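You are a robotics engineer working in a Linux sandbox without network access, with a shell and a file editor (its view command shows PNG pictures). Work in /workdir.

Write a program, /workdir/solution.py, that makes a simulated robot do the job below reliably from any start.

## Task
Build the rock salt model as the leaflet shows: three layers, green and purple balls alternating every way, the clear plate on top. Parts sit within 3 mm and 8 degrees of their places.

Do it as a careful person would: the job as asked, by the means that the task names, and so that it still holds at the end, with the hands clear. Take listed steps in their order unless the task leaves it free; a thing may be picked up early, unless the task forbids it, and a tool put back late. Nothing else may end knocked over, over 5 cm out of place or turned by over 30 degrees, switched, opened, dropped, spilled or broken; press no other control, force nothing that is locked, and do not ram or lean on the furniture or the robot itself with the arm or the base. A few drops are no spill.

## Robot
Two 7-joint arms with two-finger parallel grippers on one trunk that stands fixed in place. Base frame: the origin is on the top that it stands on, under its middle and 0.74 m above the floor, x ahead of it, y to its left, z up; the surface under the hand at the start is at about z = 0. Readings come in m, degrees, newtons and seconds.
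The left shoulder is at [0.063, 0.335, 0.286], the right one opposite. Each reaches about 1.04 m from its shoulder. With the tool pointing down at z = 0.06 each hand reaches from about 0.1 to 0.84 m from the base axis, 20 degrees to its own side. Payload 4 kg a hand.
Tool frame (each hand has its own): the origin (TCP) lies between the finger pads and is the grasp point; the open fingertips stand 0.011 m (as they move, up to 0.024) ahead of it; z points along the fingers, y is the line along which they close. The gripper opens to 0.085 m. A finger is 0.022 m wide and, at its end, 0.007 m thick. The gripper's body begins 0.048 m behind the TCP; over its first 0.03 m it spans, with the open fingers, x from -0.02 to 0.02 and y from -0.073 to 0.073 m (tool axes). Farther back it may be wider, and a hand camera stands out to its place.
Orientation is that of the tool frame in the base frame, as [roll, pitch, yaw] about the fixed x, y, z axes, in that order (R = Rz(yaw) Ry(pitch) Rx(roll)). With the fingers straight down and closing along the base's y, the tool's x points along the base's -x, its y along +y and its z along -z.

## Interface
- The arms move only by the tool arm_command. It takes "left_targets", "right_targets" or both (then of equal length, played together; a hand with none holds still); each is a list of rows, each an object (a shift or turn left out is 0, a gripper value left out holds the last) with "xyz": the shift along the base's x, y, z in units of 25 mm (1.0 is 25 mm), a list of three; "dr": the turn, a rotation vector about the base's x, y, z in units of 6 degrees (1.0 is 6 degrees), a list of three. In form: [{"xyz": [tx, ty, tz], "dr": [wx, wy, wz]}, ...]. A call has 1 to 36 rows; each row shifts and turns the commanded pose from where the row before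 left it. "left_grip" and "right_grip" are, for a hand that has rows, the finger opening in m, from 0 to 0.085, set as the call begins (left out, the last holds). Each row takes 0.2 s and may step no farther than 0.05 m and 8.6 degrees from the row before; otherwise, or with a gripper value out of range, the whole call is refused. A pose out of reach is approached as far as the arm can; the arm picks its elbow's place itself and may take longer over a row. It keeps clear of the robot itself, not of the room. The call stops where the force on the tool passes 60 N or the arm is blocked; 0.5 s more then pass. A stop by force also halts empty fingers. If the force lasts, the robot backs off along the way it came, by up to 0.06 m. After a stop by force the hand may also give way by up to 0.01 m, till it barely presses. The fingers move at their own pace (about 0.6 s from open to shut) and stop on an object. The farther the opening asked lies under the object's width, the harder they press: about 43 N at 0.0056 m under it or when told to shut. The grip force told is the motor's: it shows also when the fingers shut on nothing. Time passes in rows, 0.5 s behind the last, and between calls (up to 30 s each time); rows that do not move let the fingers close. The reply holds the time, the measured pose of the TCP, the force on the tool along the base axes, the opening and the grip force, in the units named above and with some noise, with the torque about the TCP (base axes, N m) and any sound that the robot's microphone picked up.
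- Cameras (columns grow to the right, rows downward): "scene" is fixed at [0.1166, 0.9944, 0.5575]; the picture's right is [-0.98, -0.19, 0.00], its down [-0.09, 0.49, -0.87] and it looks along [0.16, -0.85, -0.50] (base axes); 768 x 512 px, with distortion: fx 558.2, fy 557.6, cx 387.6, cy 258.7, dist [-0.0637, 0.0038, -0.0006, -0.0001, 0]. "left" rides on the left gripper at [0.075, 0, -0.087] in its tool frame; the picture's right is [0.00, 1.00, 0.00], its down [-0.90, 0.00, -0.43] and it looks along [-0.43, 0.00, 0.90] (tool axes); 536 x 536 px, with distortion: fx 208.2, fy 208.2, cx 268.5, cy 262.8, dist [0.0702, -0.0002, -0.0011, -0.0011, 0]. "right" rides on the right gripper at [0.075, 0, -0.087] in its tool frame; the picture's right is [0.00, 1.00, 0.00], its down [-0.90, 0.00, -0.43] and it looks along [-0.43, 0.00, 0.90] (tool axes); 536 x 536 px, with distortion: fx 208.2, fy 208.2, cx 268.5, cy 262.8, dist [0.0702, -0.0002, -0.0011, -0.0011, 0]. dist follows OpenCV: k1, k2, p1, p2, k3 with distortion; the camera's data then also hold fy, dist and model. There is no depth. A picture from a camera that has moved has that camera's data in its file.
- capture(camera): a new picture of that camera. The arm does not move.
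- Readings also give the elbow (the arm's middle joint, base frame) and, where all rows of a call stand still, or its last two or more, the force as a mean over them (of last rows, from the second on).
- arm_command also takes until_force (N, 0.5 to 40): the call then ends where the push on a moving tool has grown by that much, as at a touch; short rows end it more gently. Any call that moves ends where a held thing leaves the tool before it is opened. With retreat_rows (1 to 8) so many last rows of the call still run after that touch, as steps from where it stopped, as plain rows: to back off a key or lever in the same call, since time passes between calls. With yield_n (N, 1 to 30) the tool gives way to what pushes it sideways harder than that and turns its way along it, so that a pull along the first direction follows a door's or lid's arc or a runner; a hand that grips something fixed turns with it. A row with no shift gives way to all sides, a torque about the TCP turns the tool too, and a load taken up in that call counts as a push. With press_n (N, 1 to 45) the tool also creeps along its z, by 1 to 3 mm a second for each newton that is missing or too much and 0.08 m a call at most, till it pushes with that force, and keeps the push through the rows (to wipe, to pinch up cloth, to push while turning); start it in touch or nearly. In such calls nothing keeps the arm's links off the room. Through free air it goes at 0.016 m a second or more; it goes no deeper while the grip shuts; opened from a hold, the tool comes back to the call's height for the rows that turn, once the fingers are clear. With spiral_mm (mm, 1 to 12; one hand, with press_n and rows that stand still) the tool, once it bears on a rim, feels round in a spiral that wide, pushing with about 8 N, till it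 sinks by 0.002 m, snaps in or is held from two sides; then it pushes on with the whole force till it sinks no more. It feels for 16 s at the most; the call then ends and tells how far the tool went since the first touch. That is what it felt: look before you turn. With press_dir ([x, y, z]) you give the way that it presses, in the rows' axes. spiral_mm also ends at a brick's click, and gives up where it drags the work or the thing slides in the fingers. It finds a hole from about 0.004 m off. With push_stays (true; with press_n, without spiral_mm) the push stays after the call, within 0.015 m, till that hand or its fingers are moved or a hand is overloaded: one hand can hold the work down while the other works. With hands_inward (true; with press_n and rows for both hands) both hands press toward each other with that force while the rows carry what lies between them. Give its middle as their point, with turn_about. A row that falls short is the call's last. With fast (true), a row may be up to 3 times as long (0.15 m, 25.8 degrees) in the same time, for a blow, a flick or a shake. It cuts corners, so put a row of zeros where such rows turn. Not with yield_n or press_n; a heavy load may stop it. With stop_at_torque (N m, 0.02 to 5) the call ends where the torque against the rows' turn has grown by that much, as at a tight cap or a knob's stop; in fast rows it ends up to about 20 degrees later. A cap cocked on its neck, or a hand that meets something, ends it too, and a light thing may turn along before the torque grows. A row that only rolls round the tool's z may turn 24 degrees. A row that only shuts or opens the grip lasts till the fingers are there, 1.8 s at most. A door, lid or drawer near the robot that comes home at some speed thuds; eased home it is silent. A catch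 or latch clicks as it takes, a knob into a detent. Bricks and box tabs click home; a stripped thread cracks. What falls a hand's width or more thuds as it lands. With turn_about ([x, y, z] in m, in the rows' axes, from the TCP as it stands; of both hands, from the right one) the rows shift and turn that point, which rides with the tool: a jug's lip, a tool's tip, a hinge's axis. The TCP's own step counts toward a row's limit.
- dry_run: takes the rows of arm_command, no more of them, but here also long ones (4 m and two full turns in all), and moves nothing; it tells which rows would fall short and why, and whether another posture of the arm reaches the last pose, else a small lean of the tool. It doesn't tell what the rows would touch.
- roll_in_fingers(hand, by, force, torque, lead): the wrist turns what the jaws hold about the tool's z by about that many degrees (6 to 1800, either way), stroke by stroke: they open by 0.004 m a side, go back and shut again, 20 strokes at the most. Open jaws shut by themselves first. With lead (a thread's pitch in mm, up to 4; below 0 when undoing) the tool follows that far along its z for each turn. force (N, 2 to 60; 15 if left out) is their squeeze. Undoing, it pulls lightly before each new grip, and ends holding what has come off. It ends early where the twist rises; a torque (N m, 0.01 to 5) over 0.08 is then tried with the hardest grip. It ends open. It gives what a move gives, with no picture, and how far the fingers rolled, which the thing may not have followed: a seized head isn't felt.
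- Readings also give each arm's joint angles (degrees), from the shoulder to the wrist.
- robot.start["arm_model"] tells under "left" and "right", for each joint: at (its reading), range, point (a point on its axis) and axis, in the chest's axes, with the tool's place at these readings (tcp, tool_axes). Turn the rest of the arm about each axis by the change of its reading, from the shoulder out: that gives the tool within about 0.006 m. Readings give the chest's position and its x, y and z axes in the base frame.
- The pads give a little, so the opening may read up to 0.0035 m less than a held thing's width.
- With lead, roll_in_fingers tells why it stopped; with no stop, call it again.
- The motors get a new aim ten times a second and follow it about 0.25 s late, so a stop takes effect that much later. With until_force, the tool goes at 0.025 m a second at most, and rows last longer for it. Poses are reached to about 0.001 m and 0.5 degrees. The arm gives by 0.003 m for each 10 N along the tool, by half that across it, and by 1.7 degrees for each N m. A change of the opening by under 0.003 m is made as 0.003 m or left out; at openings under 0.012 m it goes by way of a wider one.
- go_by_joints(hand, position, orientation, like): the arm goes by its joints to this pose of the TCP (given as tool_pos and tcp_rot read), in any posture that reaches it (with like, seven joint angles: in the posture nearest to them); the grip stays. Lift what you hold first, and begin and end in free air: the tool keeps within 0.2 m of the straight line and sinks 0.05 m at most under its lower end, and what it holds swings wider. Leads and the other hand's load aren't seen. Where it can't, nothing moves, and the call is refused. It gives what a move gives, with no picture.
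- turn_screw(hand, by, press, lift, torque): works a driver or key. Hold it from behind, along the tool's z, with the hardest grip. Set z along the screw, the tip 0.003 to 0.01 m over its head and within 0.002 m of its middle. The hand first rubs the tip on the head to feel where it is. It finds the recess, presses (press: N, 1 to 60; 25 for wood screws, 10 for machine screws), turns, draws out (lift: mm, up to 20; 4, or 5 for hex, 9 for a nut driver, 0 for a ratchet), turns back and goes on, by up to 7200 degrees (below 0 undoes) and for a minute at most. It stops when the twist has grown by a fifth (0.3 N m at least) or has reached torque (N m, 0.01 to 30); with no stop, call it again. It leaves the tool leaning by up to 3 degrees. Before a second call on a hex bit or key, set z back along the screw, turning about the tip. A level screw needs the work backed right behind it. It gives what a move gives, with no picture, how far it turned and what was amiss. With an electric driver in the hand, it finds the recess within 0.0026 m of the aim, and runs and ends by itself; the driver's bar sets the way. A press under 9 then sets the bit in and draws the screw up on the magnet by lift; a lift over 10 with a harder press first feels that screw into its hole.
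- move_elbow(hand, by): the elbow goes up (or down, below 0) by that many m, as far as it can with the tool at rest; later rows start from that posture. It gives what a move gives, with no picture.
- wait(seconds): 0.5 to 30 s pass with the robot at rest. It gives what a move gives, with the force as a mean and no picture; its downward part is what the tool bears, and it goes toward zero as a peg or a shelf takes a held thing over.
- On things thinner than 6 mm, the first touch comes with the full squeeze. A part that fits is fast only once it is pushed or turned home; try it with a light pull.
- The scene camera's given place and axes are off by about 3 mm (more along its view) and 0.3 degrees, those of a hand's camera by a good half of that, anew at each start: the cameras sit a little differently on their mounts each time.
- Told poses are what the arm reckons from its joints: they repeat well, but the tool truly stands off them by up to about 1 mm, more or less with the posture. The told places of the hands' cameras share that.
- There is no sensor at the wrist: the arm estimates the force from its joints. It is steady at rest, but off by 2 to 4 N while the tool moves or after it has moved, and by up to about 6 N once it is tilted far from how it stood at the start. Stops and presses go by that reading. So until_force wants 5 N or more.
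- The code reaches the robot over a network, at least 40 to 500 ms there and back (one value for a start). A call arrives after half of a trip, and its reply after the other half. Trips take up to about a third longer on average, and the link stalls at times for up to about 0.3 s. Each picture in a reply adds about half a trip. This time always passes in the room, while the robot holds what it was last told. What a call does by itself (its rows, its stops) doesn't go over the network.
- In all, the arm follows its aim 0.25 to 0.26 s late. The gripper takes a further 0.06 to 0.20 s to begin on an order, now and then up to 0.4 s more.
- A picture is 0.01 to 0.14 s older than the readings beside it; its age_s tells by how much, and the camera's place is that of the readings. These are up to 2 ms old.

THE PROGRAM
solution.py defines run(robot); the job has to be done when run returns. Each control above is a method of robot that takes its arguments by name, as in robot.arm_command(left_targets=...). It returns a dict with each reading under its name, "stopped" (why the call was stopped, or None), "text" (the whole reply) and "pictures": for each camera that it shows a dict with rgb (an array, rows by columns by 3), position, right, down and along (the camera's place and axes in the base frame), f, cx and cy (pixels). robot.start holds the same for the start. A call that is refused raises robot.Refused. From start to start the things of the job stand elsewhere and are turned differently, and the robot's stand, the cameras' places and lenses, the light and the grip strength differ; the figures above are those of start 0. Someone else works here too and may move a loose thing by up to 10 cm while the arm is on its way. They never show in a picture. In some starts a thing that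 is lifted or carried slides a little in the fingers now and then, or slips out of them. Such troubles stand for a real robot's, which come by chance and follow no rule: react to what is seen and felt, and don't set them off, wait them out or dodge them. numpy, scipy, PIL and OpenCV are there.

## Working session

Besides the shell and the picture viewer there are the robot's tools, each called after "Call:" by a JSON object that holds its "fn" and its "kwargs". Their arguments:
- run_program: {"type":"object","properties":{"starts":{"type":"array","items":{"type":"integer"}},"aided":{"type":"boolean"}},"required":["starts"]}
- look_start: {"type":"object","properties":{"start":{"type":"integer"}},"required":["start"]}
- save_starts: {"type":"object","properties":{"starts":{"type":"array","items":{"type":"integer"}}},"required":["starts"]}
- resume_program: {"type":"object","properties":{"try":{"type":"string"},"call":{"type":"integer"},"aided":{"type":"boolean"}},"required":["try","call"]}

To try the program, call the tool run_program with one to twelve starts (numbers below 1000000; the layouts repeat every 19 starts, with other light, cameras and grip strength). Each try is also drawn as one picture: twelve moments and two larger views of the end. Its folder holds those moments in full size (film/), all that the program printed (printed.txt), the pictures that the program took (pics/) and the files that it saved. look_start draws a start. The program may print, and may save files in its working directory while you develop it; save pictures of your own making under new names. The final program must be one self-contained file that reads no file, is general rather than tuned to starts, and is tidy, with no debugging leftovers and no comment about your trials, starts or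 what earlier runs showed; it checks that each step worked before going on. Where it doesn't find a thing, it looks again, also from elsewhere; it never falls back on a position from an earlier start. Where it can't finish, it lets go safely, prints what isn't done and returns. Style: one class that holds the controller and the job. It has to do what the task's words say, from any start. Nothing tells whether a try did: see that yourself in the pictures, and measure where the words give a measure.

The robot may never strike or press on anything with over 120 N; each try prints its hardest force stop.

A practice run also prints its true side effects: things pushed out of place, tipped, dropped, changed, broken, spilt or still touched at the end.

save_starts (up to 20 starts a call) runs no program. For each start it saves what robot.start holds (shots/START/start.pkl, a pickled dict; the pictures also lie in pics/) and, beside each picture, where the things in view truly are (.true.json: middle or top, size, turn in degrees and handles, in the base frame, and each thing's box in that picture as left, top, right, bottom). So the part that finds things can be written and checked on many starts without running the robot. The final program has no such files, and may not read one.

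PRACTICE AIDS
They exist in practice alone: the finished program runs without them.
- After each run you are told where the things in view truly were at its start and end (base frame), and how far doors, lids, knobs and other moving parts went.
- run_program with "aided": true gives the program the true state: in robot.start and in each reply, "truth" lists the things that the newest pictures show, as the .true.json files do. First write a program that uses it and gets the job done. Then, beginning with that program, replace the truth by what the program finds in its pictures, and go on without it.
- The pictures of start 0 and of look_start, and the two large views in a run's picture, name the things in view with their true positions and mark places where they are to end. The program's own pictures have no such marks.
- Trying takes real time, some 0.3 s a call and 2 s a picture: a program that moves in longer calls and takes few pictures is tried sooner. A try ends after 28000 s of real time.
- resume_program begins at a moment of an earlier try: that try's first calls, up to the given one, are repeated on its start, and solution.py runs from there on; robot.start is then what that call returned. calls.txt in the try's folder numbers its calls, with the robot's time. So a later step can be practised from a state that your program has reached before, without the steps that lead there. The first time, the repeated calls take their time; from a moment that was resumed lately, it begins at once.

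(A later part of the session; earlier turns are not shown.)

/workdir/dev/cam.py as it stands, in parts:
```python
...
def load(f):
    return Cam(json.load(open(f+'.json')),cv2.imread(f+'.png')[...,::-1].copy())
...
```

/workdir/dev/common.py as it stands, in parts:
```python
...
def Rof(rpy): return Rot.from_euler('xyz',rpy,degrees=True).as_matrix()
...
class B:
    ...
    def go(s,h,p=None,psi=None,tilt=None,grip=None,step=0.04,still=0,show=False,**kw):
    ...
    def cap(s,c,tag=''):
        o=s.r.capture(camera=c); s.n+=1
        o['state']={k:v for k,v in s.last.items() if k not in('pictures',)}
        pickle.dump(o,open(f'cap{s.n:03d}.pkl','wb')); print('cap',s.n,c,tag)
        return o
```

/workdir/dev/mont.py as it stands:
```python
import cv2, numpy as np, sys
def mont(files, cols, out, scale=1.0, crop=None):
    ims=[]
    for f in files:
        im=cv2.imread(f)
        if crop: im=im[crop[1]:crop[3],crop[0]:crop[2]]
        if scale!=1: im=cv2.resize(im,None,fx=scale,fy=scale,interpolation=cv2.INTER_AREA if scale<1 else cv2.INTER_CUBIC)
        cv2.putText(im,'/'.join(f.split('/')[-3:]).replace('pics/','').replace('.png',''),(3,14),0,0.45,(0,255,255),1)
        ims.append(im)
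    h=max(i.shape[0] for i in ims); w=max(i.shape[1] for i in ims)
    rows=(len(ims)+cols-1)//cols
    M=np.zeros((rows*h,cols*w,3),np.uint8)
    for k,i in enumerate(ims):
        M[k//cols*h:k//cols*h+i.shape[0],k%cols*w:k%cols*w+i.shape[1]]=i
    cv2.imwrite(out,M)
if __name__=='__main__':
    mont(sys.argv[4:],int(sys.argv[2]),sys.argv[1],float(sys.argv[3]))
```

View /workdir/dev/a.png

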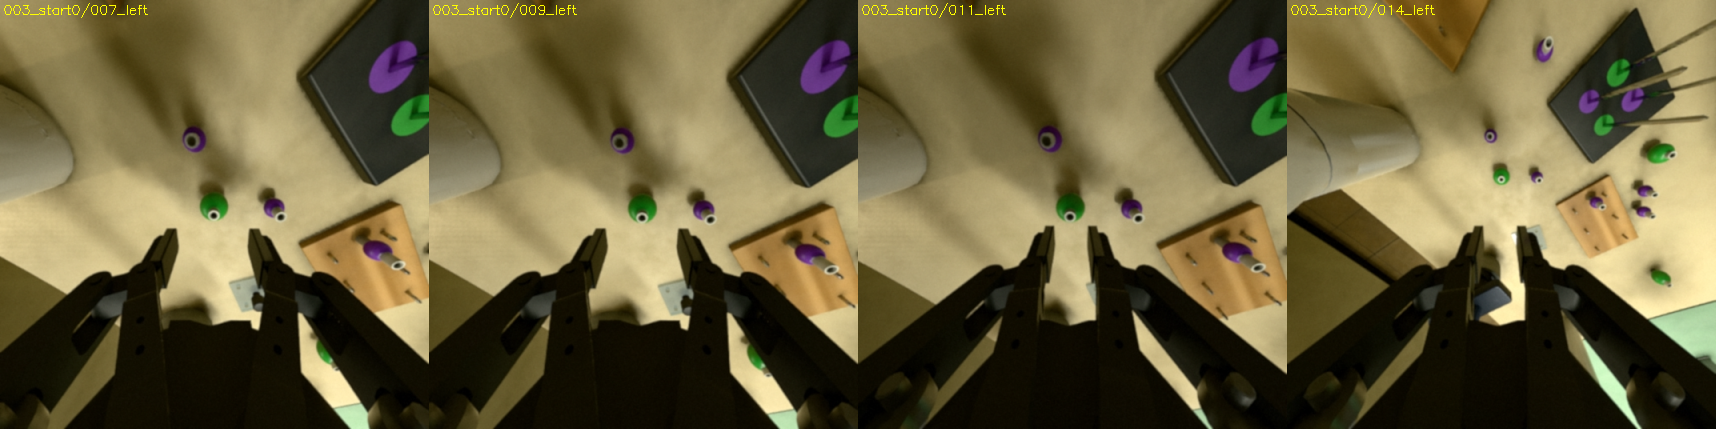

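```bash
cd /workdir && cat dev/common.py > solution.py; cat >> solution.py <<'E'
def run(robot):
    b=B(robot); h='left'
    b.go('right',[0.30,-0.40,0.33],90)
    b.go(h,[0.40,0.30,0.30],55)
    b.go(h,[0.421,0.05,0.28],-90,grip=0.055)
    b.go(h,[0.421,0.05,0.10],still=2); b.cap(h)
    b.go(h,[0.421,0.05,0.034],still=2); b.cap(h)
    b.go(h,grip=0.026,still=3); b.cap(h)
    b.go(h,[0.421,0.05,0.24]); b.cap(h)
    a=np.radians(-125); u=np.array([np.cos(a),np.sin(a),0]); v=np.array([-u[1],u[0],0])
    rod=np.array([0.382,0.17,0])+0.0311*u
    z0=0.166+0.034
    b.go(h,rod+[0,0,0.24],-125,still=2); b.cap(h)
    for du,dv in [(0,0),(0,1.5),(0,-1.5),(1.5,0),(-1.5,0),(0,2.5),(0,-2.5),(2.5,0),(-2.5,0)]:
        q=rod+u*du/1000+v*dv/1000
        print('---',du,dv)
        b.go(h,q+[0,0,z0+0.006],still=2); b.cap(h,'above')
        b.go(h,q+[0,0,z0-0.015],step=0.003,until_force=6); b.cap(h,'in')
        b.go(h,b.p[h]*[1,1,0]+[0,0,z0+0.006],step=0.01)
    b.go(h,rod+[0,0,z0+0.006],still=2); b.cap(h,'above')
    b.go(h,rod+[0,0,z0-0.015],step=0.003,until_force=6)
    b.go(h,rod+[0,0,0.124],step=0.005,until_force=6); b.cap(h,'deep'); b.cap('scene')
    b.go(h,grip=0.042,still=3,show=True); b.cap(h,'deep')
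    b.go(h,rod+[0,0,0.24]); o=b.cap(h)
E
```

```text
(no output)
```

Call:
{"fn": "run_program", "kwargs": {"starts": [0]}}

```text
start 0: the program ran to its end; ended at 85 s after 68 calls; force stops 0; side effects: none; picture: runs/004_start0/film.png
truly, at the start (base frame, m): lattice base middle [0.382, 0.17, 0.083], turned -170.0 degrees; green chloride ball middle [0.187, -0.154, 0.022], turned 67.0 degrees; purple sodium ball middle [0.371, -0.046, 0.022], turned -86.0 degrees; green chloride ball middle [0.35, -0.24, 0.022], turned -17.0 degrees; purple sodium ball middle [0.385, -0.004, 0.022], turned 99.0 degrees; purple sodium ball middle [0.303, 0.032, 0.034], turned -64.0 degrees; green chloride ball middle [0.421, 0.05, 0.022], turned -144.0 degrees; purple sodium ball middle [0.208, 0.238, 0.022], turned -84.0 degrees; green chloride ball middle [0.184, 0.173, 0.022], turned 148.0 degrees; green chloride ball middle [0.28, 0.539, 0.022], turned 121.0 degrees; purple sodium ball middle [0.237, 0.134, 0.022], turned 110.0 degrees; green chloride ball middle [0.15, 0.497, 0.022], turned -93.0 degrees; purple sodium ball middle [0.328, 0.277, 0.022], turned 90.0 degrees; top plate middle [0.147, 0.005, 0.014], turned 165.0 degrees; peg board middle [0.295, -0.03, 0.014], turned -90.0 degrees; leaflet middle [0.622, 0.185, 0.133], turned -95.0 degrees
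truly, at the end (base frame, m): lattice base middle [0.38, 0.168, 0.083], turned -172.0 degrees; green chloride ball middle [0.187, -0.154, 0.022], turned 67.0 degrees; purple sodium ball middle [0.371, -0.046, 0.022], turned -86.0 degrees; green chloride ball middle [0.35, -0.24, 0.022], turned -17.0 degrees; purple sodium ball middle [0.385, -0.004, 0.022], turned 99.0 degrees; purple sodium ball middle [0.303, 0.032, 0.034], turned -64.0 degrees; green chloride ball middle [0.361, 0.143, 0.042], turned -174.0 degrees; purple sodium ball middle [0.208, 0.238, 0.022], turned -84.0 degrees; green chloride ball middle [0.184, 0.173, 0.022], turned 148.0 degrees; green chloride ball middle [0.28, 0.539, 0.022], turned 121.0 degrees; purple sodium ball middle [0.237, 0.134, 0.022], turned 110.0 degrees; green chloride ball middle [0.15, 0.497, 0.022], turned -93.0 degrees; purple sodium ball middle [0.328, 0.277, 0.022], turned 90.0 degrees; top plate middle [0.147, 0.005, 0.014], turned 165.0 degrees; leaflet middle [0.622, 0.185, 0.133], turned -95.0 degrees; peg board middle [0.295, -0.03, 0.014], turned -90.0 degrees
w 0.0311 25.5 None t 61.1 J [ 30  15  -2 114   0  51  93] {}
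cap 19 left in
go l [0.3621 0.146  0.206 ] [-125.    0.] err [-1.3  0.2  1. ] [ 0.1 -0.1  0.2] F [-0.2, 0.1, -0.9] w 0.0311 26.6 None t 62.8 J [ 30  13  -2 112   1  55  93] {}
--- 2.5 0
go l [0.3627 0.1425 0.206 ] [-125.    0.] err [-1.2 -0.5  1. ] [ 0.1 -0.1  0.2] F [-0.3, -0.1, -0.9] w 0.0311 25.6 None t 64.1 J [ 30  13  -2 111   1  55  92] {}
cap 20 left above
go l [0.3627 0.1425 0.185 ] [-125.    0.] err [-1.   0.   1.5] [ 0.2 -0.2  0.3] F [2.3, 3.6, -0.6] w 0.0311 25.7 None t 66.8 J [ 30  15  -2 114   1  51  92] {}
cap 21 left in
go l [0.3627 0.1425 0.206 ] [-125.    0.] err [-1.4 -0.7  1.2] [0.  0.  0.2] F [-0.9, -0.2, -2.5] w 0.0311 25.9 None t 68.4 J [ 30  13  -3 111   1  55  92] {}
--- -2.5 0
go l [0.3656 0.1466 0.206 ] [-125.    0.] err [-1.7 -0.5  0.8] [ 0.1 -0.1  0.2] F [-0.3, -1.5, -1.7] w 0.0311 26.0 None t 69.7 J [ 29  13  -2 111   1  55  93] {}
cap 22 left above
go l [0.3656 0.1466 0.185 ] [-125.    0.] err [-1.  -0.9 14.7] [ 0.1 -0.1  0.2] F [-0.6, 0.2, -0.2] w 0.0311 26.2 stopped in row 5 (left hand): the force on the tool changed by as much as was asked; the commanded pose now lies on the row's line, as far along as the tool got t 71.7 J [ 29  14  -2 112   1  54  93] {}
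t: 71.7
 d in row 5 (left hand): the force on the tool changed by as much as was asked; the commanded pose now lies on the row's line, as far along as the tool got
cap 23 left in
go l [0.3646 0.1457 0.206 ] [-125.    0.] err [-0.6  0.3 -0.6] [ 0.1 -0.1 -0.3] F [-0.1, 0.1, -1.6] w 0.0311 26.1 None t 72.9 J [ 29  14  -3 111   1  55  93] {}
go l [0.3642 0.1445 0.206 ] [-125.    0.] err [-0.2  0.5 -0.2] [ 0.1 -0.1 -0.3] F [0.1, -0.4, -1.4] w 0.0311 25.5 None t 74.3 J [ 29  14  -3 111   1  55  93] {}
cap 24 left above
go l [0.3642 0.1445 0.185 ] [-125.    0.] err [-1.8 -0.7  0.2] [-0.1  0.1 -0.3] F [-0.8, -3.7, 0.9] w 0.0311 26.1 None t 76.9 J [ 29  15  -3 114   1  51  93] {}
go l [0.3642 0.1445 0.124 ] [-125.    0.] err [-2.4 -0.7 -0.2] [-0.1  0.1 -0.4] F [-4.3, -2.8, -0.9] w 0.0311 25.7 None t 80.3 J [ 29  22  -3 119   2  39  92] {}
cap 25 left deep
cap 26 scene 
go l [0.3642 0.1445 0.124 ] [-125.    0.] err [-2.4 -0.8 -0.4] [-0.  -0.  -0.3] F [-0.9, 0.0, -2.3] w 0.042 0.0 None t 83.0 J [ 29  22  -3 119   2  39  92] {}
t: 83.0
 
cap 27 left deep
go l [0.3642 0.1445 0.24  ] [-125.    0.] err [-0.8  0.4  0.7] [-0.  -0.2 -0.3] F [-0.1, 0.1, -0.7] w 0.042 0.0 None t 84.7 J [ 27  11  -5 108   1  62  93] {}
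cap 28 left
```

```bash
cd /workdir && d=$(ls -d runs/* | tail -1); grep -v "^cap" $d/printed.txt | cut -c1-200 | sed 's/ J \[.*\] {}//'; python3 dev/mont.py dev/a.png 4 0.8 $(ls $d/pics/*_left.png | sed -n '2,8p;26,40p')
```

```text
go r [ 0.3  -0.4   0.33] [90.  0.] err [ 0.1 -0.4  0.8] [ 0.1 -0.3 -0. ] F [-0.5, -0.2, 0.7] w 0.0851 0.1 None t 3.2
go l [0.4 0.3 0.3] [55.  0.] err [ 0.1 -0.6  0.3] [ 0.  -0.1  0.1] F [-0.1, 0.6, 0.0] w 0.0851 0.1 None t 7.3
go l [0.421 0.05  0.28 ] [-90.   0.] err [-1.7 -0.4 -0.1] [ 0.2 -0.  -0. ] F [-1.0, 0.2, 0.2] w 0.0553 0.0 None t 12.1
go l [0.421 0.05  0.1  ] [-90.   0.] err [-1.4  0.  -0.1] [0.1 0.  0.1] F [-0.7, 1.1, -1.2] w 0.0553 0.0 None t 14.2
go l [0.421 0.05  0.034] [-90.   0.] err [-1.4 -0.9 -0.5] [0.1 0.  0.1] F [-0.9, 0.1, -0.1] w 0.0553 0.0 None t 16.0
go l [0.421 0.05  0.034] [-90.   0.] err [-1.2 -0.9 -0.3] [0.1 0.  0.1] F [-0.9, 0.7, -0.2] w 0.0311 25.9 None t 18.2
go l [0.421 0.05  0.24 ] [-90.   0.] err [-1.8 -0.4  0.2] [0.1 0.  0.2] F [0.1, 0.0, -2.1] w 0.0311 25.8 None t 20.6
go l [0.3642 0.1445 0.24  ] [-125.    0.] err [-1.8 -0.6 -0.6] [0.1 0.3 0.2] F [-0.1, -0.2, -1.9] w 0.0311 25.6 None t 23.1
--- 0 0
go l [0.3642 0.1445 0.206 ] [-125.    0.] err [-1.3 -0.3 -0.2] [0.  0.2 0.2] F [-0.5, -0.3, -1.2] w 0.0311 26.1 None t 24.7
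go l [0.3642 0.1445 0.185 ] [-125.    0.] err [ 0.1 -0.   0.8] [ 0.1 -0.4  0.2] F [3.5, 0.8, 0.8] w 0.0311 25.9 None t 27.3
go l [0.3642 0.1445 0.206 ] [-125.    0.] err [-1.7 -0.2 -0.1] [0.1 0.1 0.2] F [-0.7, 1.5, -0.1] w 0.0311 25.7 None t 29.1
--- 0 1.5
go l [0.3654 0.1437 0.206 ] [-125.    0.] err [-1.4 -0.4 -0.4] [ 0.1 -0.1  0.2] F [-0.6, 1.5, -0.4] w 0.0311 25.8 None t 30.6
go l [0.3654 0.1437 0.185 ] [-125.    0.] err [-1.3 -0.3  0. ] [ 0.1 -0.1  0.2] F [-0.3, 0.3, -0.1] w 0.0311 25.9 None t 33.2
go l [0.3654 0.1437 0.206 ] [-125.    0.] err [-1.4 -0.5  0.4] [ 0.1 -0.1  0.2] F [-1.3, 1.2, -1.7] w 0.0311 26.1 None t 34.9
--- 0 -1.5
go l [0.3629 0.1454 0.206 ] [-125.    0.] err [-1.1 -0.4  0.1] [ 0.1 -0.1  0.2] F [0.3, 1.3, -1.3] w 0.0311 25.8 None t 36.2
go l [0.3629 0.1454 0.185 ] [-125.    0.] err [ 0.4 -1.5  1.5] [-0.1 -0.4  0.2] F [2.8, -0.3, 0.2] w 0.0311 26.1 None t 38.8
go l [0.3629 0.1454 0.206 ] [-125.    0.] err [-1.9 -0.5  0.7] [ 0.1 -0.1  0.2] F [0.4, 0.7, -0.6] w 0.0311 25.9 None t 40.5
--- 1.5 0
go l [0.3633 0.1433 0.206 ] [-125.    0.] err [-1.6 -0.3  0.3] [ 0.1 -0.1  0.2] F [0.5, 1.2, -0.7] w 0.0311 26.5 None t 41.8
go l [0.3633 0.1433 0.185 ] [-125.    0.] err [-1.3 -0.1  0.5] [ 0.1 -0.1  0.2] F [0.5, 0.6, -0.5] w 0.0311 26.0 None t 44.4
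go l [0.3633 0.1433 0.206 ] [-125.    0.] err [-1.7 -0.5  0.6] [0.  0.  0.2] F [-0.1, 0.9, -0.5] w 0.0311 25.5 None t 46.0
--- -1.5 0
go l [0.365  0.1458 0.206 ] [-125.    0.] err [-1.8 -0.7  0.3] [ 0.1 -0.1  0.2] F [-0.6, 1.5, 0.1] w 0.0311 26.0 None t 47.4
go l [0.365  0.1458 0.185 ] [-125.    0.] err [-1.8 -1.9  1.1] [-0.2  0.1  0.2] F [-0.2, -2.7, -0.5] w 0.0311 25.6 None t 50.0
go l [0.365  0.1458 0.206 ] [-125.    0.] err [-1.4  0.1  0.7] [ 0.1 -0.1  0.2] F [-0.6, 0.7, -1.5] w 0.0311 25.5 None t 51.6
--- 0 2.5
go l [0.3662 0.1431 0.206 ] [-125.    0.] err [-1.9 -0.7  0.2] [ 0.1 -0.1  0.2] F [-0.4, 1.4, -1.6] w 0.0311 25.9 None t 52.9
go l [0.3662 0.1431 0.185 ] [-125.    0.] err [-2.9 -0.3  1.5] [0.1 0.2 0.2] F [-2.5, 0.0, 0.8] w 0.0311 26.0 None t 55.6
go l [0.3662 0.1431 0.206 ] [-125.    0.] err [-1.3 -0.5  1.6] [ 0.  -0.1  0.2] F [-0.1, 0.4, -2.0] w 0.0311 25.8 None t 57.2
--- 0 -2.5
go l [0.3621 0.146  0.206 ] [-125.    0.] err [-1.6 -0.5  0.9] [ 0.1 -0.1  0.2] F [0.8, -0.2, -1.0] w 0.0311 25.6 None t 58.5
go l [0.3621 0.146  0.185 ] [-125.    0.] err [ 0.1 -2.1  2.3] [-0.2 -0.3  0.2] F [3.2, -3.1, 1.0] w 0.0311 25.5 None t 61.1
go l [0.3621 0.146  0.206 ] [-125.    0.] err [-1.3  0.2  1. ] [ 0.1 -0.1  0.2] F [-0.2, 0.1, -0.9] w 0.0311 26.6 None t 62.8
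--- 2.5 0
go l [0.3627 0.1425 0.206 ] [-125.    0.] err [-1.2 -0.5  1. ] [ 0.1 -0.1  0.2] F [-0.3, -0.1, -0.9] w 0.0311 25.6 None t 64.1
go l [0.3627 0.1425 0.185 ] [-125.    0.] err [-1.   0.   1.5] [ 0.2 -0.2  0.3] F [2.3, 3.6, -0.6] w 0.0311 25.7 None t 66.8
go l [0.3627 0.1425 0.206 ] [-125.    0.] err [-1.4 -0.7  1.2] [0.  0.  0.2] F [-0.9, -0.2, -2.5] w 0.0311 25.9 None t 68.4
--- -2.5 0
go l [0.3656 0.1466 0.206 ] [-125.    0.] err [-1.7 -0.5  0.8] [ 0.1 -0.1  0.2] F [-0.3, -1.5, -1.7] w 0.0311 26.0 None t 69.7
go l [0.3656 0.1466 0.185 ] [-125.    0.] err [-1.  -0.9 14.7] [ 0.1 -0.1  0.2] F [-0.6, 0.2, -0.2] w 0.0311 26.2 stopped in row 5 (left hand): the force on the tool changed by as much as was asked; t
t: 71.7
 d in row 5 (left hand): the force on the tool changed by as much as was asked; the commanded pose now lies on the row's line, as far along as the tool got
go l [0.3646 0.1457 0.206 ] [-125.    0.] err [-0.6  0.3 -0.6] [ 0.1 -0.1 -0.3] F [-0.1, 0.1, -1.6] w 0.0311 26.1 None t 72.9
go l [0.3642 0.1445 0.206 ] [-125.    0.] err [-0.2  0.5 -0.2] [ 0.1 -0.1 -0.3] F [0.1, -0.4, -1.4] w 0.0311 25.5 None t 74.3
go l [0.3642 0.1445 0.185 ] [-125.    0.] err [-1.8 -0.7  0.2] [-0.1  0.1 -0.3] F [-0.8, -3.7, 0.9] w 0.0311 26.1 None t 76.9
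go l [0.3642 0.1445 0.124 ] [-125.    0.] err [-2.4 -0.7 -0.2] [-0.1  0.1 -0.4] F [-4.3, -2.8, -0.9] w 0.0311 25.7 None t 80.3
go l [0.3642 0.1445 0.124 ] [-125.    0.] err [-2.4 -0.8 -0.4] [-0.  -0.  -0.3] F [-0.9, 0.0, -2.3] w 0.042 0.0 None t 83.0
t: 83.0
 
go l [0.3642 0.1445 0.24  ] [-125.    0.] err [-0.8  0.4  0.7] [-0.  -0.2 -0.3] F [-0.1, 0.1, -0.7] w 0.042 0.0 None t 84.7
```

View /workdir/dev/a.png

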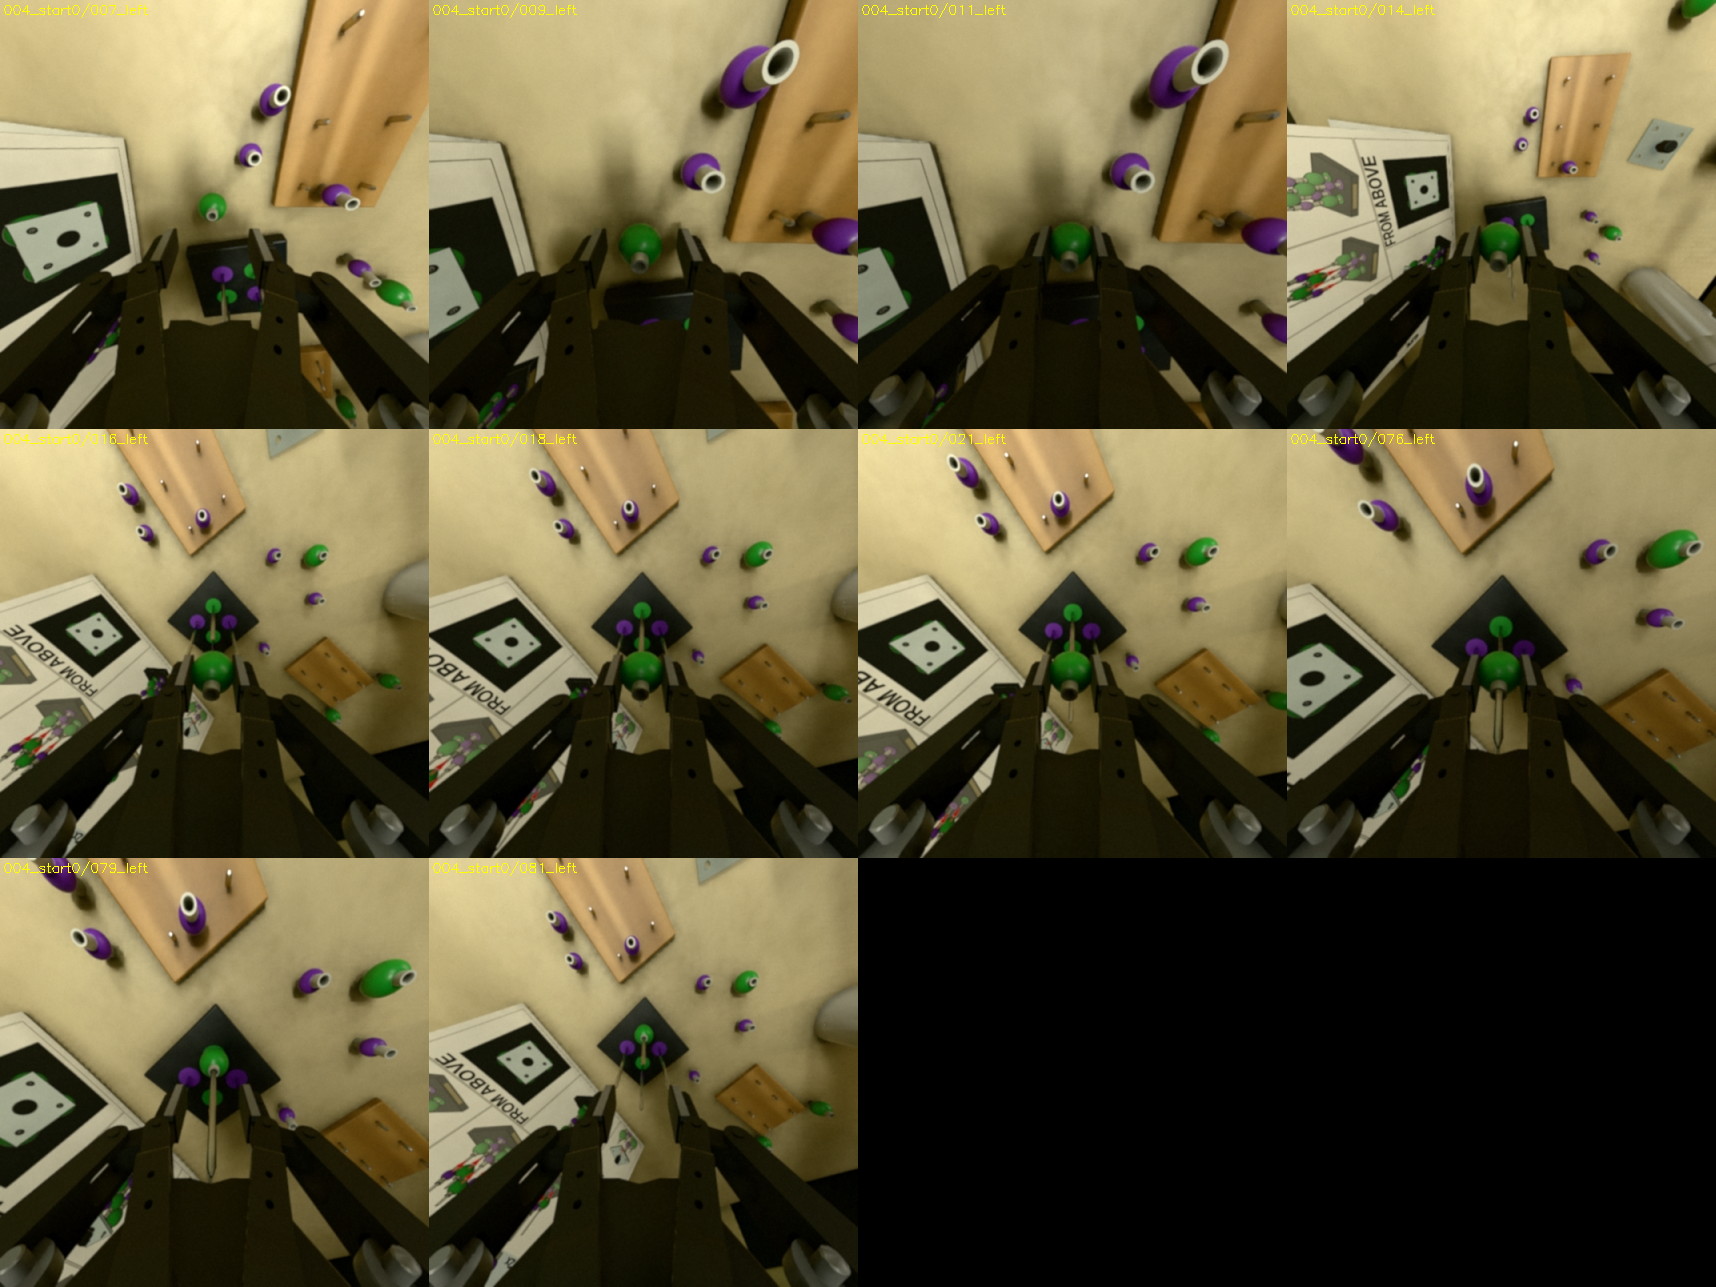

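```bash
cd /workdir && python3 - <<'E'
import pickle,numpy as np,sys
sys.path.insert(0,'dev'); from common import *
for s in range(19):
    d=pickle.load(open(f'shots/{s}/start.pkl','rb'))
    L=f'{s:2d}'
    for h in('left','right'):
        R=Rof(d[h+'_tcp_rot']); p=np.array(d[h+'_tool_pos']); c=d['pictures'][h]
        L+=f" | {np.round(p,2)} {np.round(d[h+'_tcp_rot']).astype(int)} J7 {d[h+'_joint angles'][6]:.0f} m{np.round(R.T@(c['position']-p),3)} {np.round(R.T@c['along'],2)} f{c['f']:.0f} {c['rgb'].shape[0]} k{c['dist'][0]:.2f}"
    print(L, d['chest position'], np.round(d['arm_model']['left']['point'][0],2))
E
python3 dev/mont.py dev/a.png 6 0.55 shots/{1,2,3,4,5,6,7,8,9,10,11,12,13,14,15,16,17,18}/pics/000_left.png
```

```text
 0 | [0.45 0.42 0.29] [-180    0  180] J7 -147 m[ 0.075  0.    -0.087] [-0.43  0.    0.9 ] f208 536 k0.07 | [ 0.38 -0.01  0.34] [180   0 180] J7 135 m[ 0.074 -0.    -0.088] [-0.43 -0.    0.9 ] f208 536 k0.07 [0.0001, -0.0001, 0.2857] [ 0.06  0.33 -0.13]
 1 | [0.45 0.1  0.31] [-180    0  180] J7 140 m[ 0.076 -0.    -0.087] [-0.43  0.    0.9 ] f208 536 k0.07 | [ 0.44 -0.31  0.25] [180   0 180] J7 130 m[ 0.076  0.001 -0.087] [-0.43  0.    0.9 ] f208 536 k0.07 [0.0, -0.0001, 0.2858] [ 0.06  0.33 -0.13]
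 2 | [0.44 0.13 0.29] [ 180    0 -180] J7 142 m[ 0.075 -0.    -0.088] [-0.43  0.    0.9 ] f208 536 k0.07 | [ 0.48 -0.26  0.34] [180   0 180] J7 143 m[ 0.076 -0.001 -0.087] [-0.43  0.    0.9 ] f208 536 k0.07 [0.0, -0.0001, 0.286] [ 0.06  0.33 -0.13]
 3 | [0.42 0.19 0.31] [-180    0  180] J7 152 m[ 0.076 -0.    -0.087] [-0.43 -0.    0.9 ] f208 536 k0.07 | [ 0.44 -0.13  0.3 ] [-180    0  180] J7 140 m[ 0.075  0.001 -0.087] [-0.43  0.    0.9 ] f208 536 k0.07 [-0.0, -0.0001, 0.2858] [ 0.06  0.33 -0.13]
 4 | [0.45 0.31 0.3 ] [-180    0  180] J7 137 m[ 0.076 -0.    -0.087] [-0.43  0.    0.9 ] f208 536 k0.07 | [ 0.44 -0.12  0.34] [-180    0  180] J7 142 m[ 0.075  0.001 -0.087] [-0.43  0.    0.9 ] f208 536 k0.07 [-0.0001, -0.0, 0.2859] [ 0.06  0.33 -0.13]
 5 | [0.42 0.46 0.34] [180   0 180] J7 -151 m[ 0.075 -0.    -0.087] [-0.43 -0.    0.9 ] f208 536 k0.07 | [0.37 0.06 0.31] [180   0 180] J7 130 m[ 0.075 -0.001 -0.088] [-0.43 -0.    0.9 ] f208 536 k0.07 [-0.0002, -0.0001, 0.2859] [ 0.06  0.33 -0.13]
 6 | [0.45 0.48 0.35] [180   0 180] J7 -140 m[ 0.075  0.    -0.087] [-0.43 -0.    0.9 ] f208 536 k0.07 | [0.37 0.04 0.3 ] [-180    0  180] J7 130 m[ 0.075 -0.001 -0.088] [-0.43 -0.    0.9 ] f208 536 k0.07 [-0.0002, -0.0002, 0.2858] [ 0.06  0.33 -0.13]
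 7 | [0.41 0.44 0.26] [180   0 180] J7 -154 m[ 0.075  0.001 -0.087] [-0.43 -0.    0.9 ] f208 536 k0.07 | [0.38 0.02 0.33] [ 180    0 -180] J7 132 m[ 0.074 -0.    -0.087] [-0.43 -0.    0.9 ] f208 536 k0.07 [0.0, 0.0001, 0.2859] [ 0.06  0.33 -0.13]
 8 | [0.46 0.59 0.26] [-180    0  180] J7 -137 m[ 0.075 -0.001 -0.087] [-0.43 -0.    0.9 ] f208 536 k0.07 | [0.37 0.04 0.34] [180   0 180] J7 132 m[ 0.076  0.    -0.087] [-0.43 -0.    0.9 ] f208 536 k0.07 [0.0001, -0.0001, 0.2858] [ 0.06  0.33 -0.13]
 9 | [0.48 0.26 0.26] [ 180    0 -180] J7 152 m[ 0.075  0.001 -0.087] [-0.43  0.    0.9 ] f208 536 k0.07 | [ 0.44 -0.12  0.28] [-180    0 -180] J7 139 m[ 0.074 -0.    -0.088] [-0.43  0.    0.9 ] f208 536 k0.07 [0.0001, -0.0, 0.2858] [ 0.06  0.33 -0.13]
10 | [0.45 0.31 0.3 ] [-180    0  180] J7 144 m[ 0.075 -0.    -0.087] [-0.43 -0.    0.9 ] f208 536 k0.07 | [ 0.44 -0.15  0.33] [ 180    0 -180] J7 142 m[ 0.076 -0.    -0.087] [-0.43  0.    0.9 ] f208 536 k0.07 [0.0002, -0.0, 0.2859] [ 0.06  0.33 -0.13]
11 | [0.47 0.28 0.29] [-180    0  180] J7 126 m[ 0.075 -0.001 -0.087] [-0.43 -0.    0.9 ] f208 536 k0.07 | [ 0.44 -0.13  0.26] [180   0 180] J7 138 m[ 0.076 -0.001 -0.087] [-0.43 -0.    0.9 ] f208 536 k0.07 [0.0001, -0.0, 0.2857] [ 0.06  0.33 -0.13]
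12 | [0.43 0.15 0.3 ] [180   0 180] J7 143 m[ 0.075  0.001 -0.087] [-0.43  0.    0.9 ] f208 536 k0.07 | [ 0.47 -0.27  0.33] [180   0 180] J7 141 m[ 0.074  0.    -0.087] [-0.43 -0.    0.9 ] f208 536 k0.07 [-0.0001, -0.0001, 0.2858] [ 0.06  0.33 -0.13]
13 | [0.39 0.24 0.35] [-180    0 -180] J7 159 m[ 0.075  0.    -0.087] [-0.43 -0.    0.9 ] f208 536 k0.07 | [ 0.49 -0.23  0.29] [180   0 180] J7 146 m[ 0.074  0.001 -0.087] [-0.43 -0.    0.9 ] f208 536 k0.07 [-0.0001, -0.0001, 0.2857] [ 0.06  0.33 -0.13]
14 | [0.49 0.23 0.32] [-180    0  180] J7 153 m[ 0.075  0.    -0.087] [-0.43 -0.    0.9 ] f208 536 k0.07 | [ 0.44 -0.14  0.35] [180   0 180] J7 143 m[ 0.074 -0.001 -0.088] [-0.43 -0.    0.9 ] f208 536 k0.07 [-0.0002, -0.0, 0.2859] [ 0.06  0.33 -0.13]
15 | [0.39 0.25 0.34] [ 180    0 -180] J7 125 m[ 0.076 -0.001 -0.087] [-0.43  0.    0.9 ] f208 536 k0.07 | [ 0.45 -0.1   0.27] [ 180    0 -180] J7 138 m[ 0.076  0.    -0.088] [-0.43  0.    0.9 ] f208 536 k0.07 [0.0002, -0.0001, 0.2858] [ 0.06  0.33 -0.13]
16 | [0.43 0.16 0.31] [180   0 180] J7 145 m[ 0.075  0.    -0.087] [-0.43  0.    0.9 ] f208 536 k0.07 | [ 0.48 -0.25  0.33] [180   0 180] J7 144 m[ 0.074 -0.001 -0.088] [-0.43  0.    0.9 ] f208 536 k0.07 [0.0002, 0.0, 0.2858] [ 0.06  0.33 -0.13]
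17 | [0.41 0.21 0.29] [-180    0 -180] J7 153 m[ 0.075 -0.001 -0.087] [-0.43 -0.    0.9 ] f208 536 k0.07 | [ 0.44 -0.15  0.34] [-180    0 -180] J7 142 m[ 0.076 -0.001 -0.087] [-0.43 -0.    0.9 ] f208 536 k0.07 [0.0001, 0.0001, 0.2858] [ 0.06  0.33 -0.13]
18 | [0.36 0.11 0.35] [180   0 180] J7 140 m[ 0.075 -0.    -0.087] [-0.43  0.    0.9 ] f208 536 k0.07 | [ 0.47 -0.28  0.3 ] [-180    0  180] J7 137 m[ 0.075  0.001 -0.088] [-0.43  0.    0.9 ] f208 536 k0.07 [0.0, -0.0002, 0.2858] [ 0.06  0.33 -0.13]
```

View /workdir/dev/a.png

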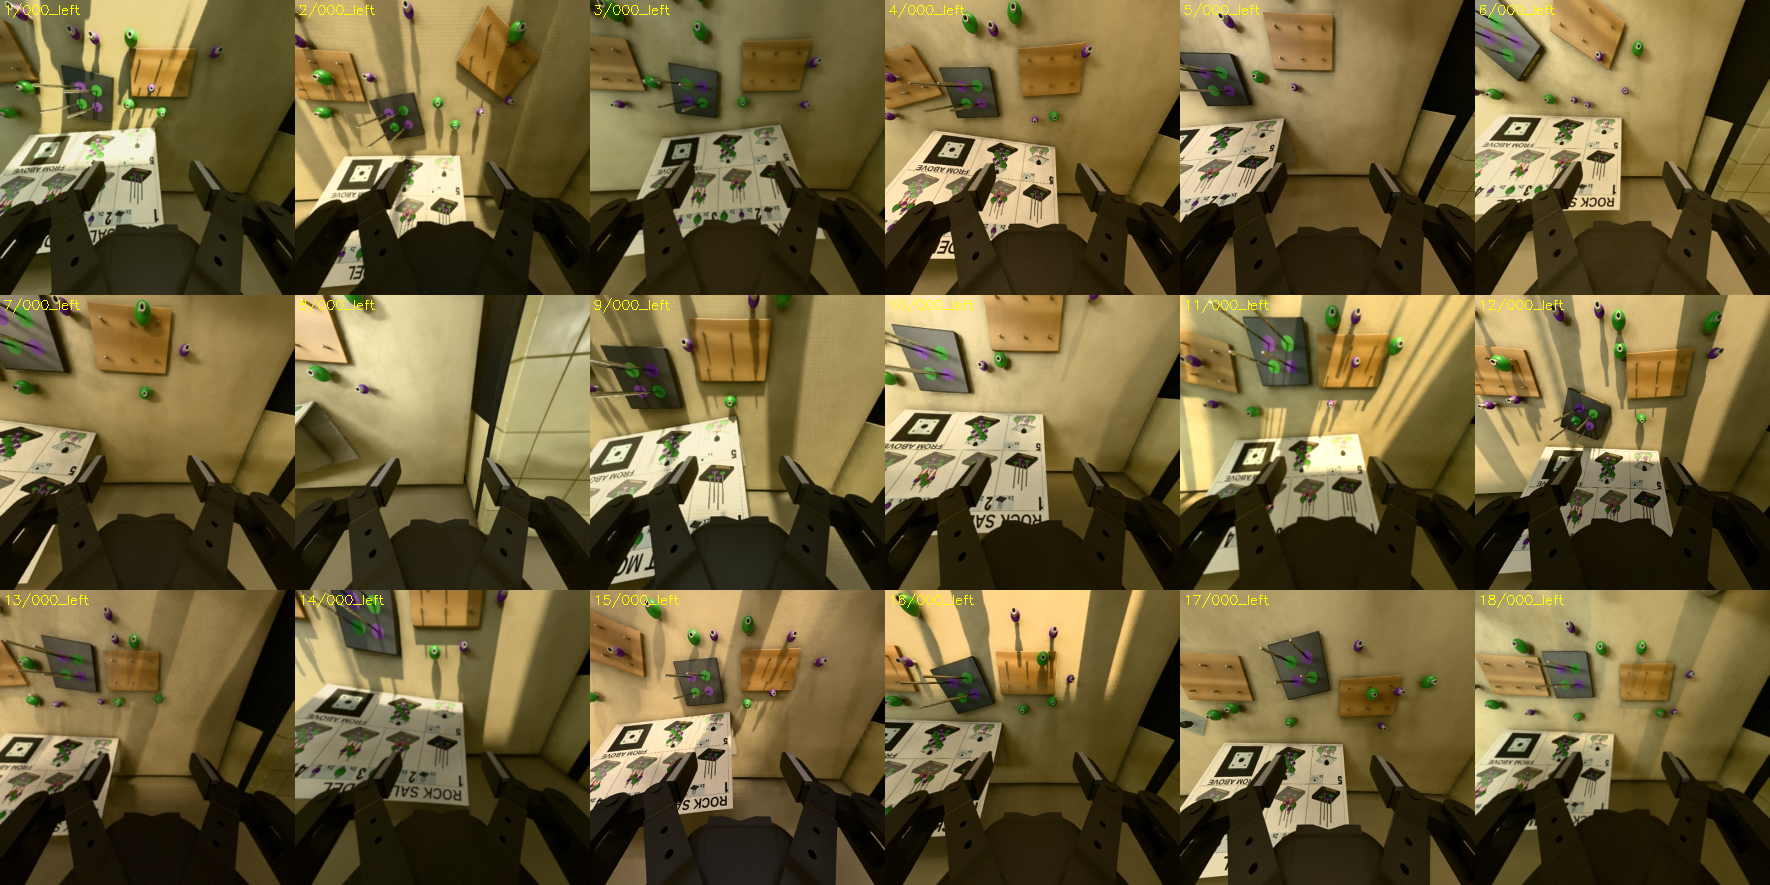

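```bash
cd /workdir
cat > dev/motion.py <<'E'
from types import SimpleNamespace as Bag

import cv2
import numpy as np
from scipy.optimize import least_squares
from scipy.spatial.transform import Rotation

HANDS = ("left", "right")
SIDE = {"left": 1.0, "right": -1.0}
UP = np.array([0.0, 0.0, 1.0])
FLIP = np.diag([1.0, -1.0, -1.0])


def unit(v):
    return v / np.maximum(np.linalg.norm(v, axis=-1, keepdims=True), 1e-12)


def wrap(angle, period=360.0):
    return (angle + period / 2) % period - period / 2


def bearing(v):
    return np.degrees(np.arctan2(v[..., 1], v[..., 0]))


def level(angle):
    a = np.radians(angle)
    return np.stack([np.cos(a), np.sin(a), np.zeros_like(a)], -1)


def make_pose(point, heading, lean=0.0, roll=0.0):
    return np.array([*point, heading, lean, roll], float)


def tool_axes(pose):
    angles = pose[..., [3, 5, 4]] * [1, 1, -1]
    return Rotation.from_euler("ZXY", angles, degrees=True).as_matrix() @ FLIP


def pose_of(point, axes):
    heading, roll, lean = Rotation.from_matrix(axes @ FLIP).as_euler("ZXY", degrees=True)
    return make_pose(point, heading, -lean, roll)


def line(a, b, step=0.035, turn=7.0):
    n = max(np.linalg.norm(b[:3] - a[:3]) / step, np.linalg.norm(b[3:] - a[3:]) / turn, 1)
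    return np.linspace(a, b, int(np.ceil(n)) + 1)


class M:
    def __init__(self, robot):
        self.robot = robot
        self.state = robot.start
        self.arm = {}
        self.n=0
        for hand in HANDS:
            model = robot.start["arm_model"][hand]
            points = np.array(model["point"]) + robot.start["chest position"]
            tcp = np.array(model["tcp"]) + robot.start["chest position"]
            links = np.linalg.norm(np.diff([points[1], points[3], points[5], tcp], axis=0), axis=1)
            self.arm[hand] = Bag(shoulder=np.r_[points[0, :2], points[1, 2]], links=links,
                                 twist_sign=np.sign(np.dot(model["axis"][6], np.array(model["tool_axes"])[2])))

    def pose(self, hand):
        axes = Rotation.from_euler("xyz", self.state[hand + "_tcp_rot"], degrees=True).as_matrix()
        return pose_of(self.state[hand + "_tool_pos"], axes)

    def posture(self, hand, poses):
        arm = self.arm[hand]
        upper, fore, tool = arm.links
        axes = tool_axes(poses)
        wrist = poses[:, :3] - tool * axes[:, :, 2]
        span = wrist - arm.shoulder
        d = np.linalg.norm(span, axis=1)
        normal = unit(np.cross(UP, span))
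        along = np.clip((upper ** 2 - fore ** 2 + d ** 2) / (2 * d), -upper, upper)
        elbow = arm.shoulder + unit(span) * along[:, None] + np.cross(unit(span), normal) * np.sqrt(upper ** 2 - along ** 2)[:, None]
        forearm = unit(wrist - elbow)
        hinge = unit(np.cross(forearm, axes[:, :, 2]))

        def angle(a, b, about):
            return np.degrees(np.arctan2(np.sum(np.cross(a, b) * about, 1), np.sum(a * b, 1)))
        return Bag(wrist=wrist, elbow=elbow, span=d, roll=angle(normal, hinge, forearm),
                   bend=angle(forearm, axes[:, :, 2], hinge), twist=angle(-hinge, axes[:, :, 1], axes[:, :, 2]))

    def swing(self, hand, a, b):
        arm = self.arm[hand]
        ends = np.array([a, b])
        span = ends[:, :3] - arm.links[2] * tool_axes(ends)[:, :, 2] - arm.shoulder
        azimuth, radius = bearing(span), np.linalg.norm(span[:, :2], axis=1)
        path = np.linspace(a, b, 60)
        wrist = arm.shoulder + level(np.linspace(*azimuth, 60)) * np.linspace(*radius, 60)[:, None]
        path[:, :2] = (wrist + arm.links[2] * tool_axes(path)[:, :, 2])[:, :2]
        n = len(path) * max(np.linalg.norm(np.diff(path[:, :3], axis=0), axis=1).max() / 0.04, np.linalg.norm(b[3:] - a[3:]) / 60 / 7.5)
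        t = np.linspace(0, 59, int(n) + 2)
        return np.array([np.interp(t, np.arange(60), c) for c in path.T]).T

    def follow(self, hand, path, grip=None, still=0, **options):
        turns = Rotation.from_matrix(tool_axes(path))
        shifts = np.diff(path[:, :3], axis=0) / 0.025
        spins = (turns[1:] * turns[:-1].inv()).as_rotvec(degrees=True) / 6
        rows = [{"xyz": s.tolist(), "dr": w.tolist()} for s, w in zip(shifts, spins)]
        rows += [{"xyz": [0.0, 0.0, 0.0]}] * still
        if grip is not None:
            options[hand + "_grip"] = float(grip)
        for i in range(0, len(rows), 36):
            self.state = o = self.robot.arm_command(**{hand + "_targets": rows[i:i + 36]}, **options)
            if o["stopped"]: break
        e=self.pose(hand)-path[-1]; e[3]=wrap(e[3]); q=self.posture(hand,path[-1:])
        print(hand[0],np.round(path[-1],3),'err',np.round(e[:3]*1000,1),np.round(e[3:],1),'F',o[hand+'_force'],'w',o[hand+'_width'],o[hand+'_grip_force'],'J',np.round(o[hand+'_joint angles']).astype(int),np.round([q.roll[0],q.bend[0],q.twist[0]]),'de',np.round(o[hand+'_elbow']-q.elbow[0],2),o['stopped'])
        return not o["stopped"]

    def go(self, hand, goal, **k):
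        here=self.pose(hand); goal=goal.copy(); goal[3]=here[3]+wrap(goal[3]-here[3])
        return self.follow(hand,line(here,goal,k.pop('step',0.035)),**k)

    def travel(self, hand, goal, z=0.25, **k):
        here=self.pose(hand); best=None
        real=self.state[hand+'_joint angles'][6]*self.arm[hand].twist_sign
        for t in (-360,0,360):
            g=goal.copy(); g[3]=here[3]+wrap(goal[3]-here[3])+t
            a=here.copy(); a[2]=max(a[2],z); b=g.copy(); b[2]=max(b[2],z)
            path=np.vstack([line(here,a)[:-1],self.swing(hand,a,b),line(b,g)[1:]])
            tw=np.unwrap(self.posture(hand,path).twist[::-1],period=360)[-1]
            if best is None or abs(tw-real)<best[0]: best=(abs(tw-real),path)
        return self.follow(hand,best[1],**k)

    def cap(self,hand,tag=''):
        import pickle
        o=self.robot.capture(camera=hand); self.n+=1
        pic=dict(o['pictures'][hand]); rgb=pic.pop('rgb')
        cv2.imwrite(f'c{self.n:03d}.png',rgb[...,::-1])
        pickle.dump(dict(pic=pic,hand=hand,tag=tag,truth=o.get('truth'),state={k:v for k,v in self.state.items() if k not in('pictures','truth')}),open(f'c{self.n:03d}.pkl','wb'))
        return o
E
cat dev/motion.py > solution.py; cat >> solution.py <<'E'
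def run(robot):
    np.set_printoptions(suppress=True,linewidth=250)
    m=M(robot); T={}
    def note(o):
        for t in o.get('truth') or []: T[(t['name'],tuple(np.round(t['centre'],2)))]=t
    note(robot.start)
    park=lambda h: m.travel(h,make_pose([0.39,0.56*SIDE[h],0.34],35*SIDE[h]),z=0.32)
    for h in sorted(HANDS,key=lambda h:-abs(m.pose(h)[1])): park(h)
    for h in HANDS:
        s=SIDE[h]
        for x,y,psi in [(0.30,0.47,110),(0.33,0.27,0),(0.28,0.10,-100)]:
            m.travel(h,make_pose([x,y*s,0.33],psi*s),z=0.32); note(m.cap(h,'survey'))
        base=[t for t in T.values() if t['name']=='lattice base']
        if base:
            c=np.array(base[-1]['centre']); az=bearing(c-m.arm[h].shoulder)
            for d in (-120,0,120):
                m.travel(h,make_pose([c[0],c[1],0.24],az+d*s),z=0.24); note(m.cap(h,'calib'))
        k=0
        for t in list(T.values()):
            c=np.array(t['centre']); r=np.linalg.norm((c-m.arm[h].shoulder)[:2])
            if c[1]*s<0 or r<0.24 or r>0.62: continue
            if t['name']=='top plate' or ('ball' in t['name'] and (t['tilt']>20 or (k:=k+1)<2)):
                az=bearing(c-m.arm[h].shoulder)
                if base and np.linalg.norm((c-base[-1]['centre'])[:2])<0.115: continue
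                psi=90*np.sign(c[1]-base[-1]['centre'][1]) if base else 90*s
                if abs(wrap(psi-az))>150: psi=az+150*np.sign(wrap(psi-az))
                m.travel(h,make_pose([c[0],c[1],0.24],psi),z=0.24,grip=0.048); note(m.cap(h,'above '+t['name']))
                m.go(h,make_pose([c[0],c[1],0.10],psi)); note(m.cap(h,'hover '+t['name']))
        m.travel(h,make_pose([0.39,0.56*s,0.34],35*s),z=0.32)
    o=robot.dry_run(left_targets=[{'xyz':[0,-8,0]},{'xyz':[-8,0,-12]},{'dr':[0,0,28]}]); print({k:v for k,v in o.items() if k!='truth'})
E
```

```text
(no output)
```

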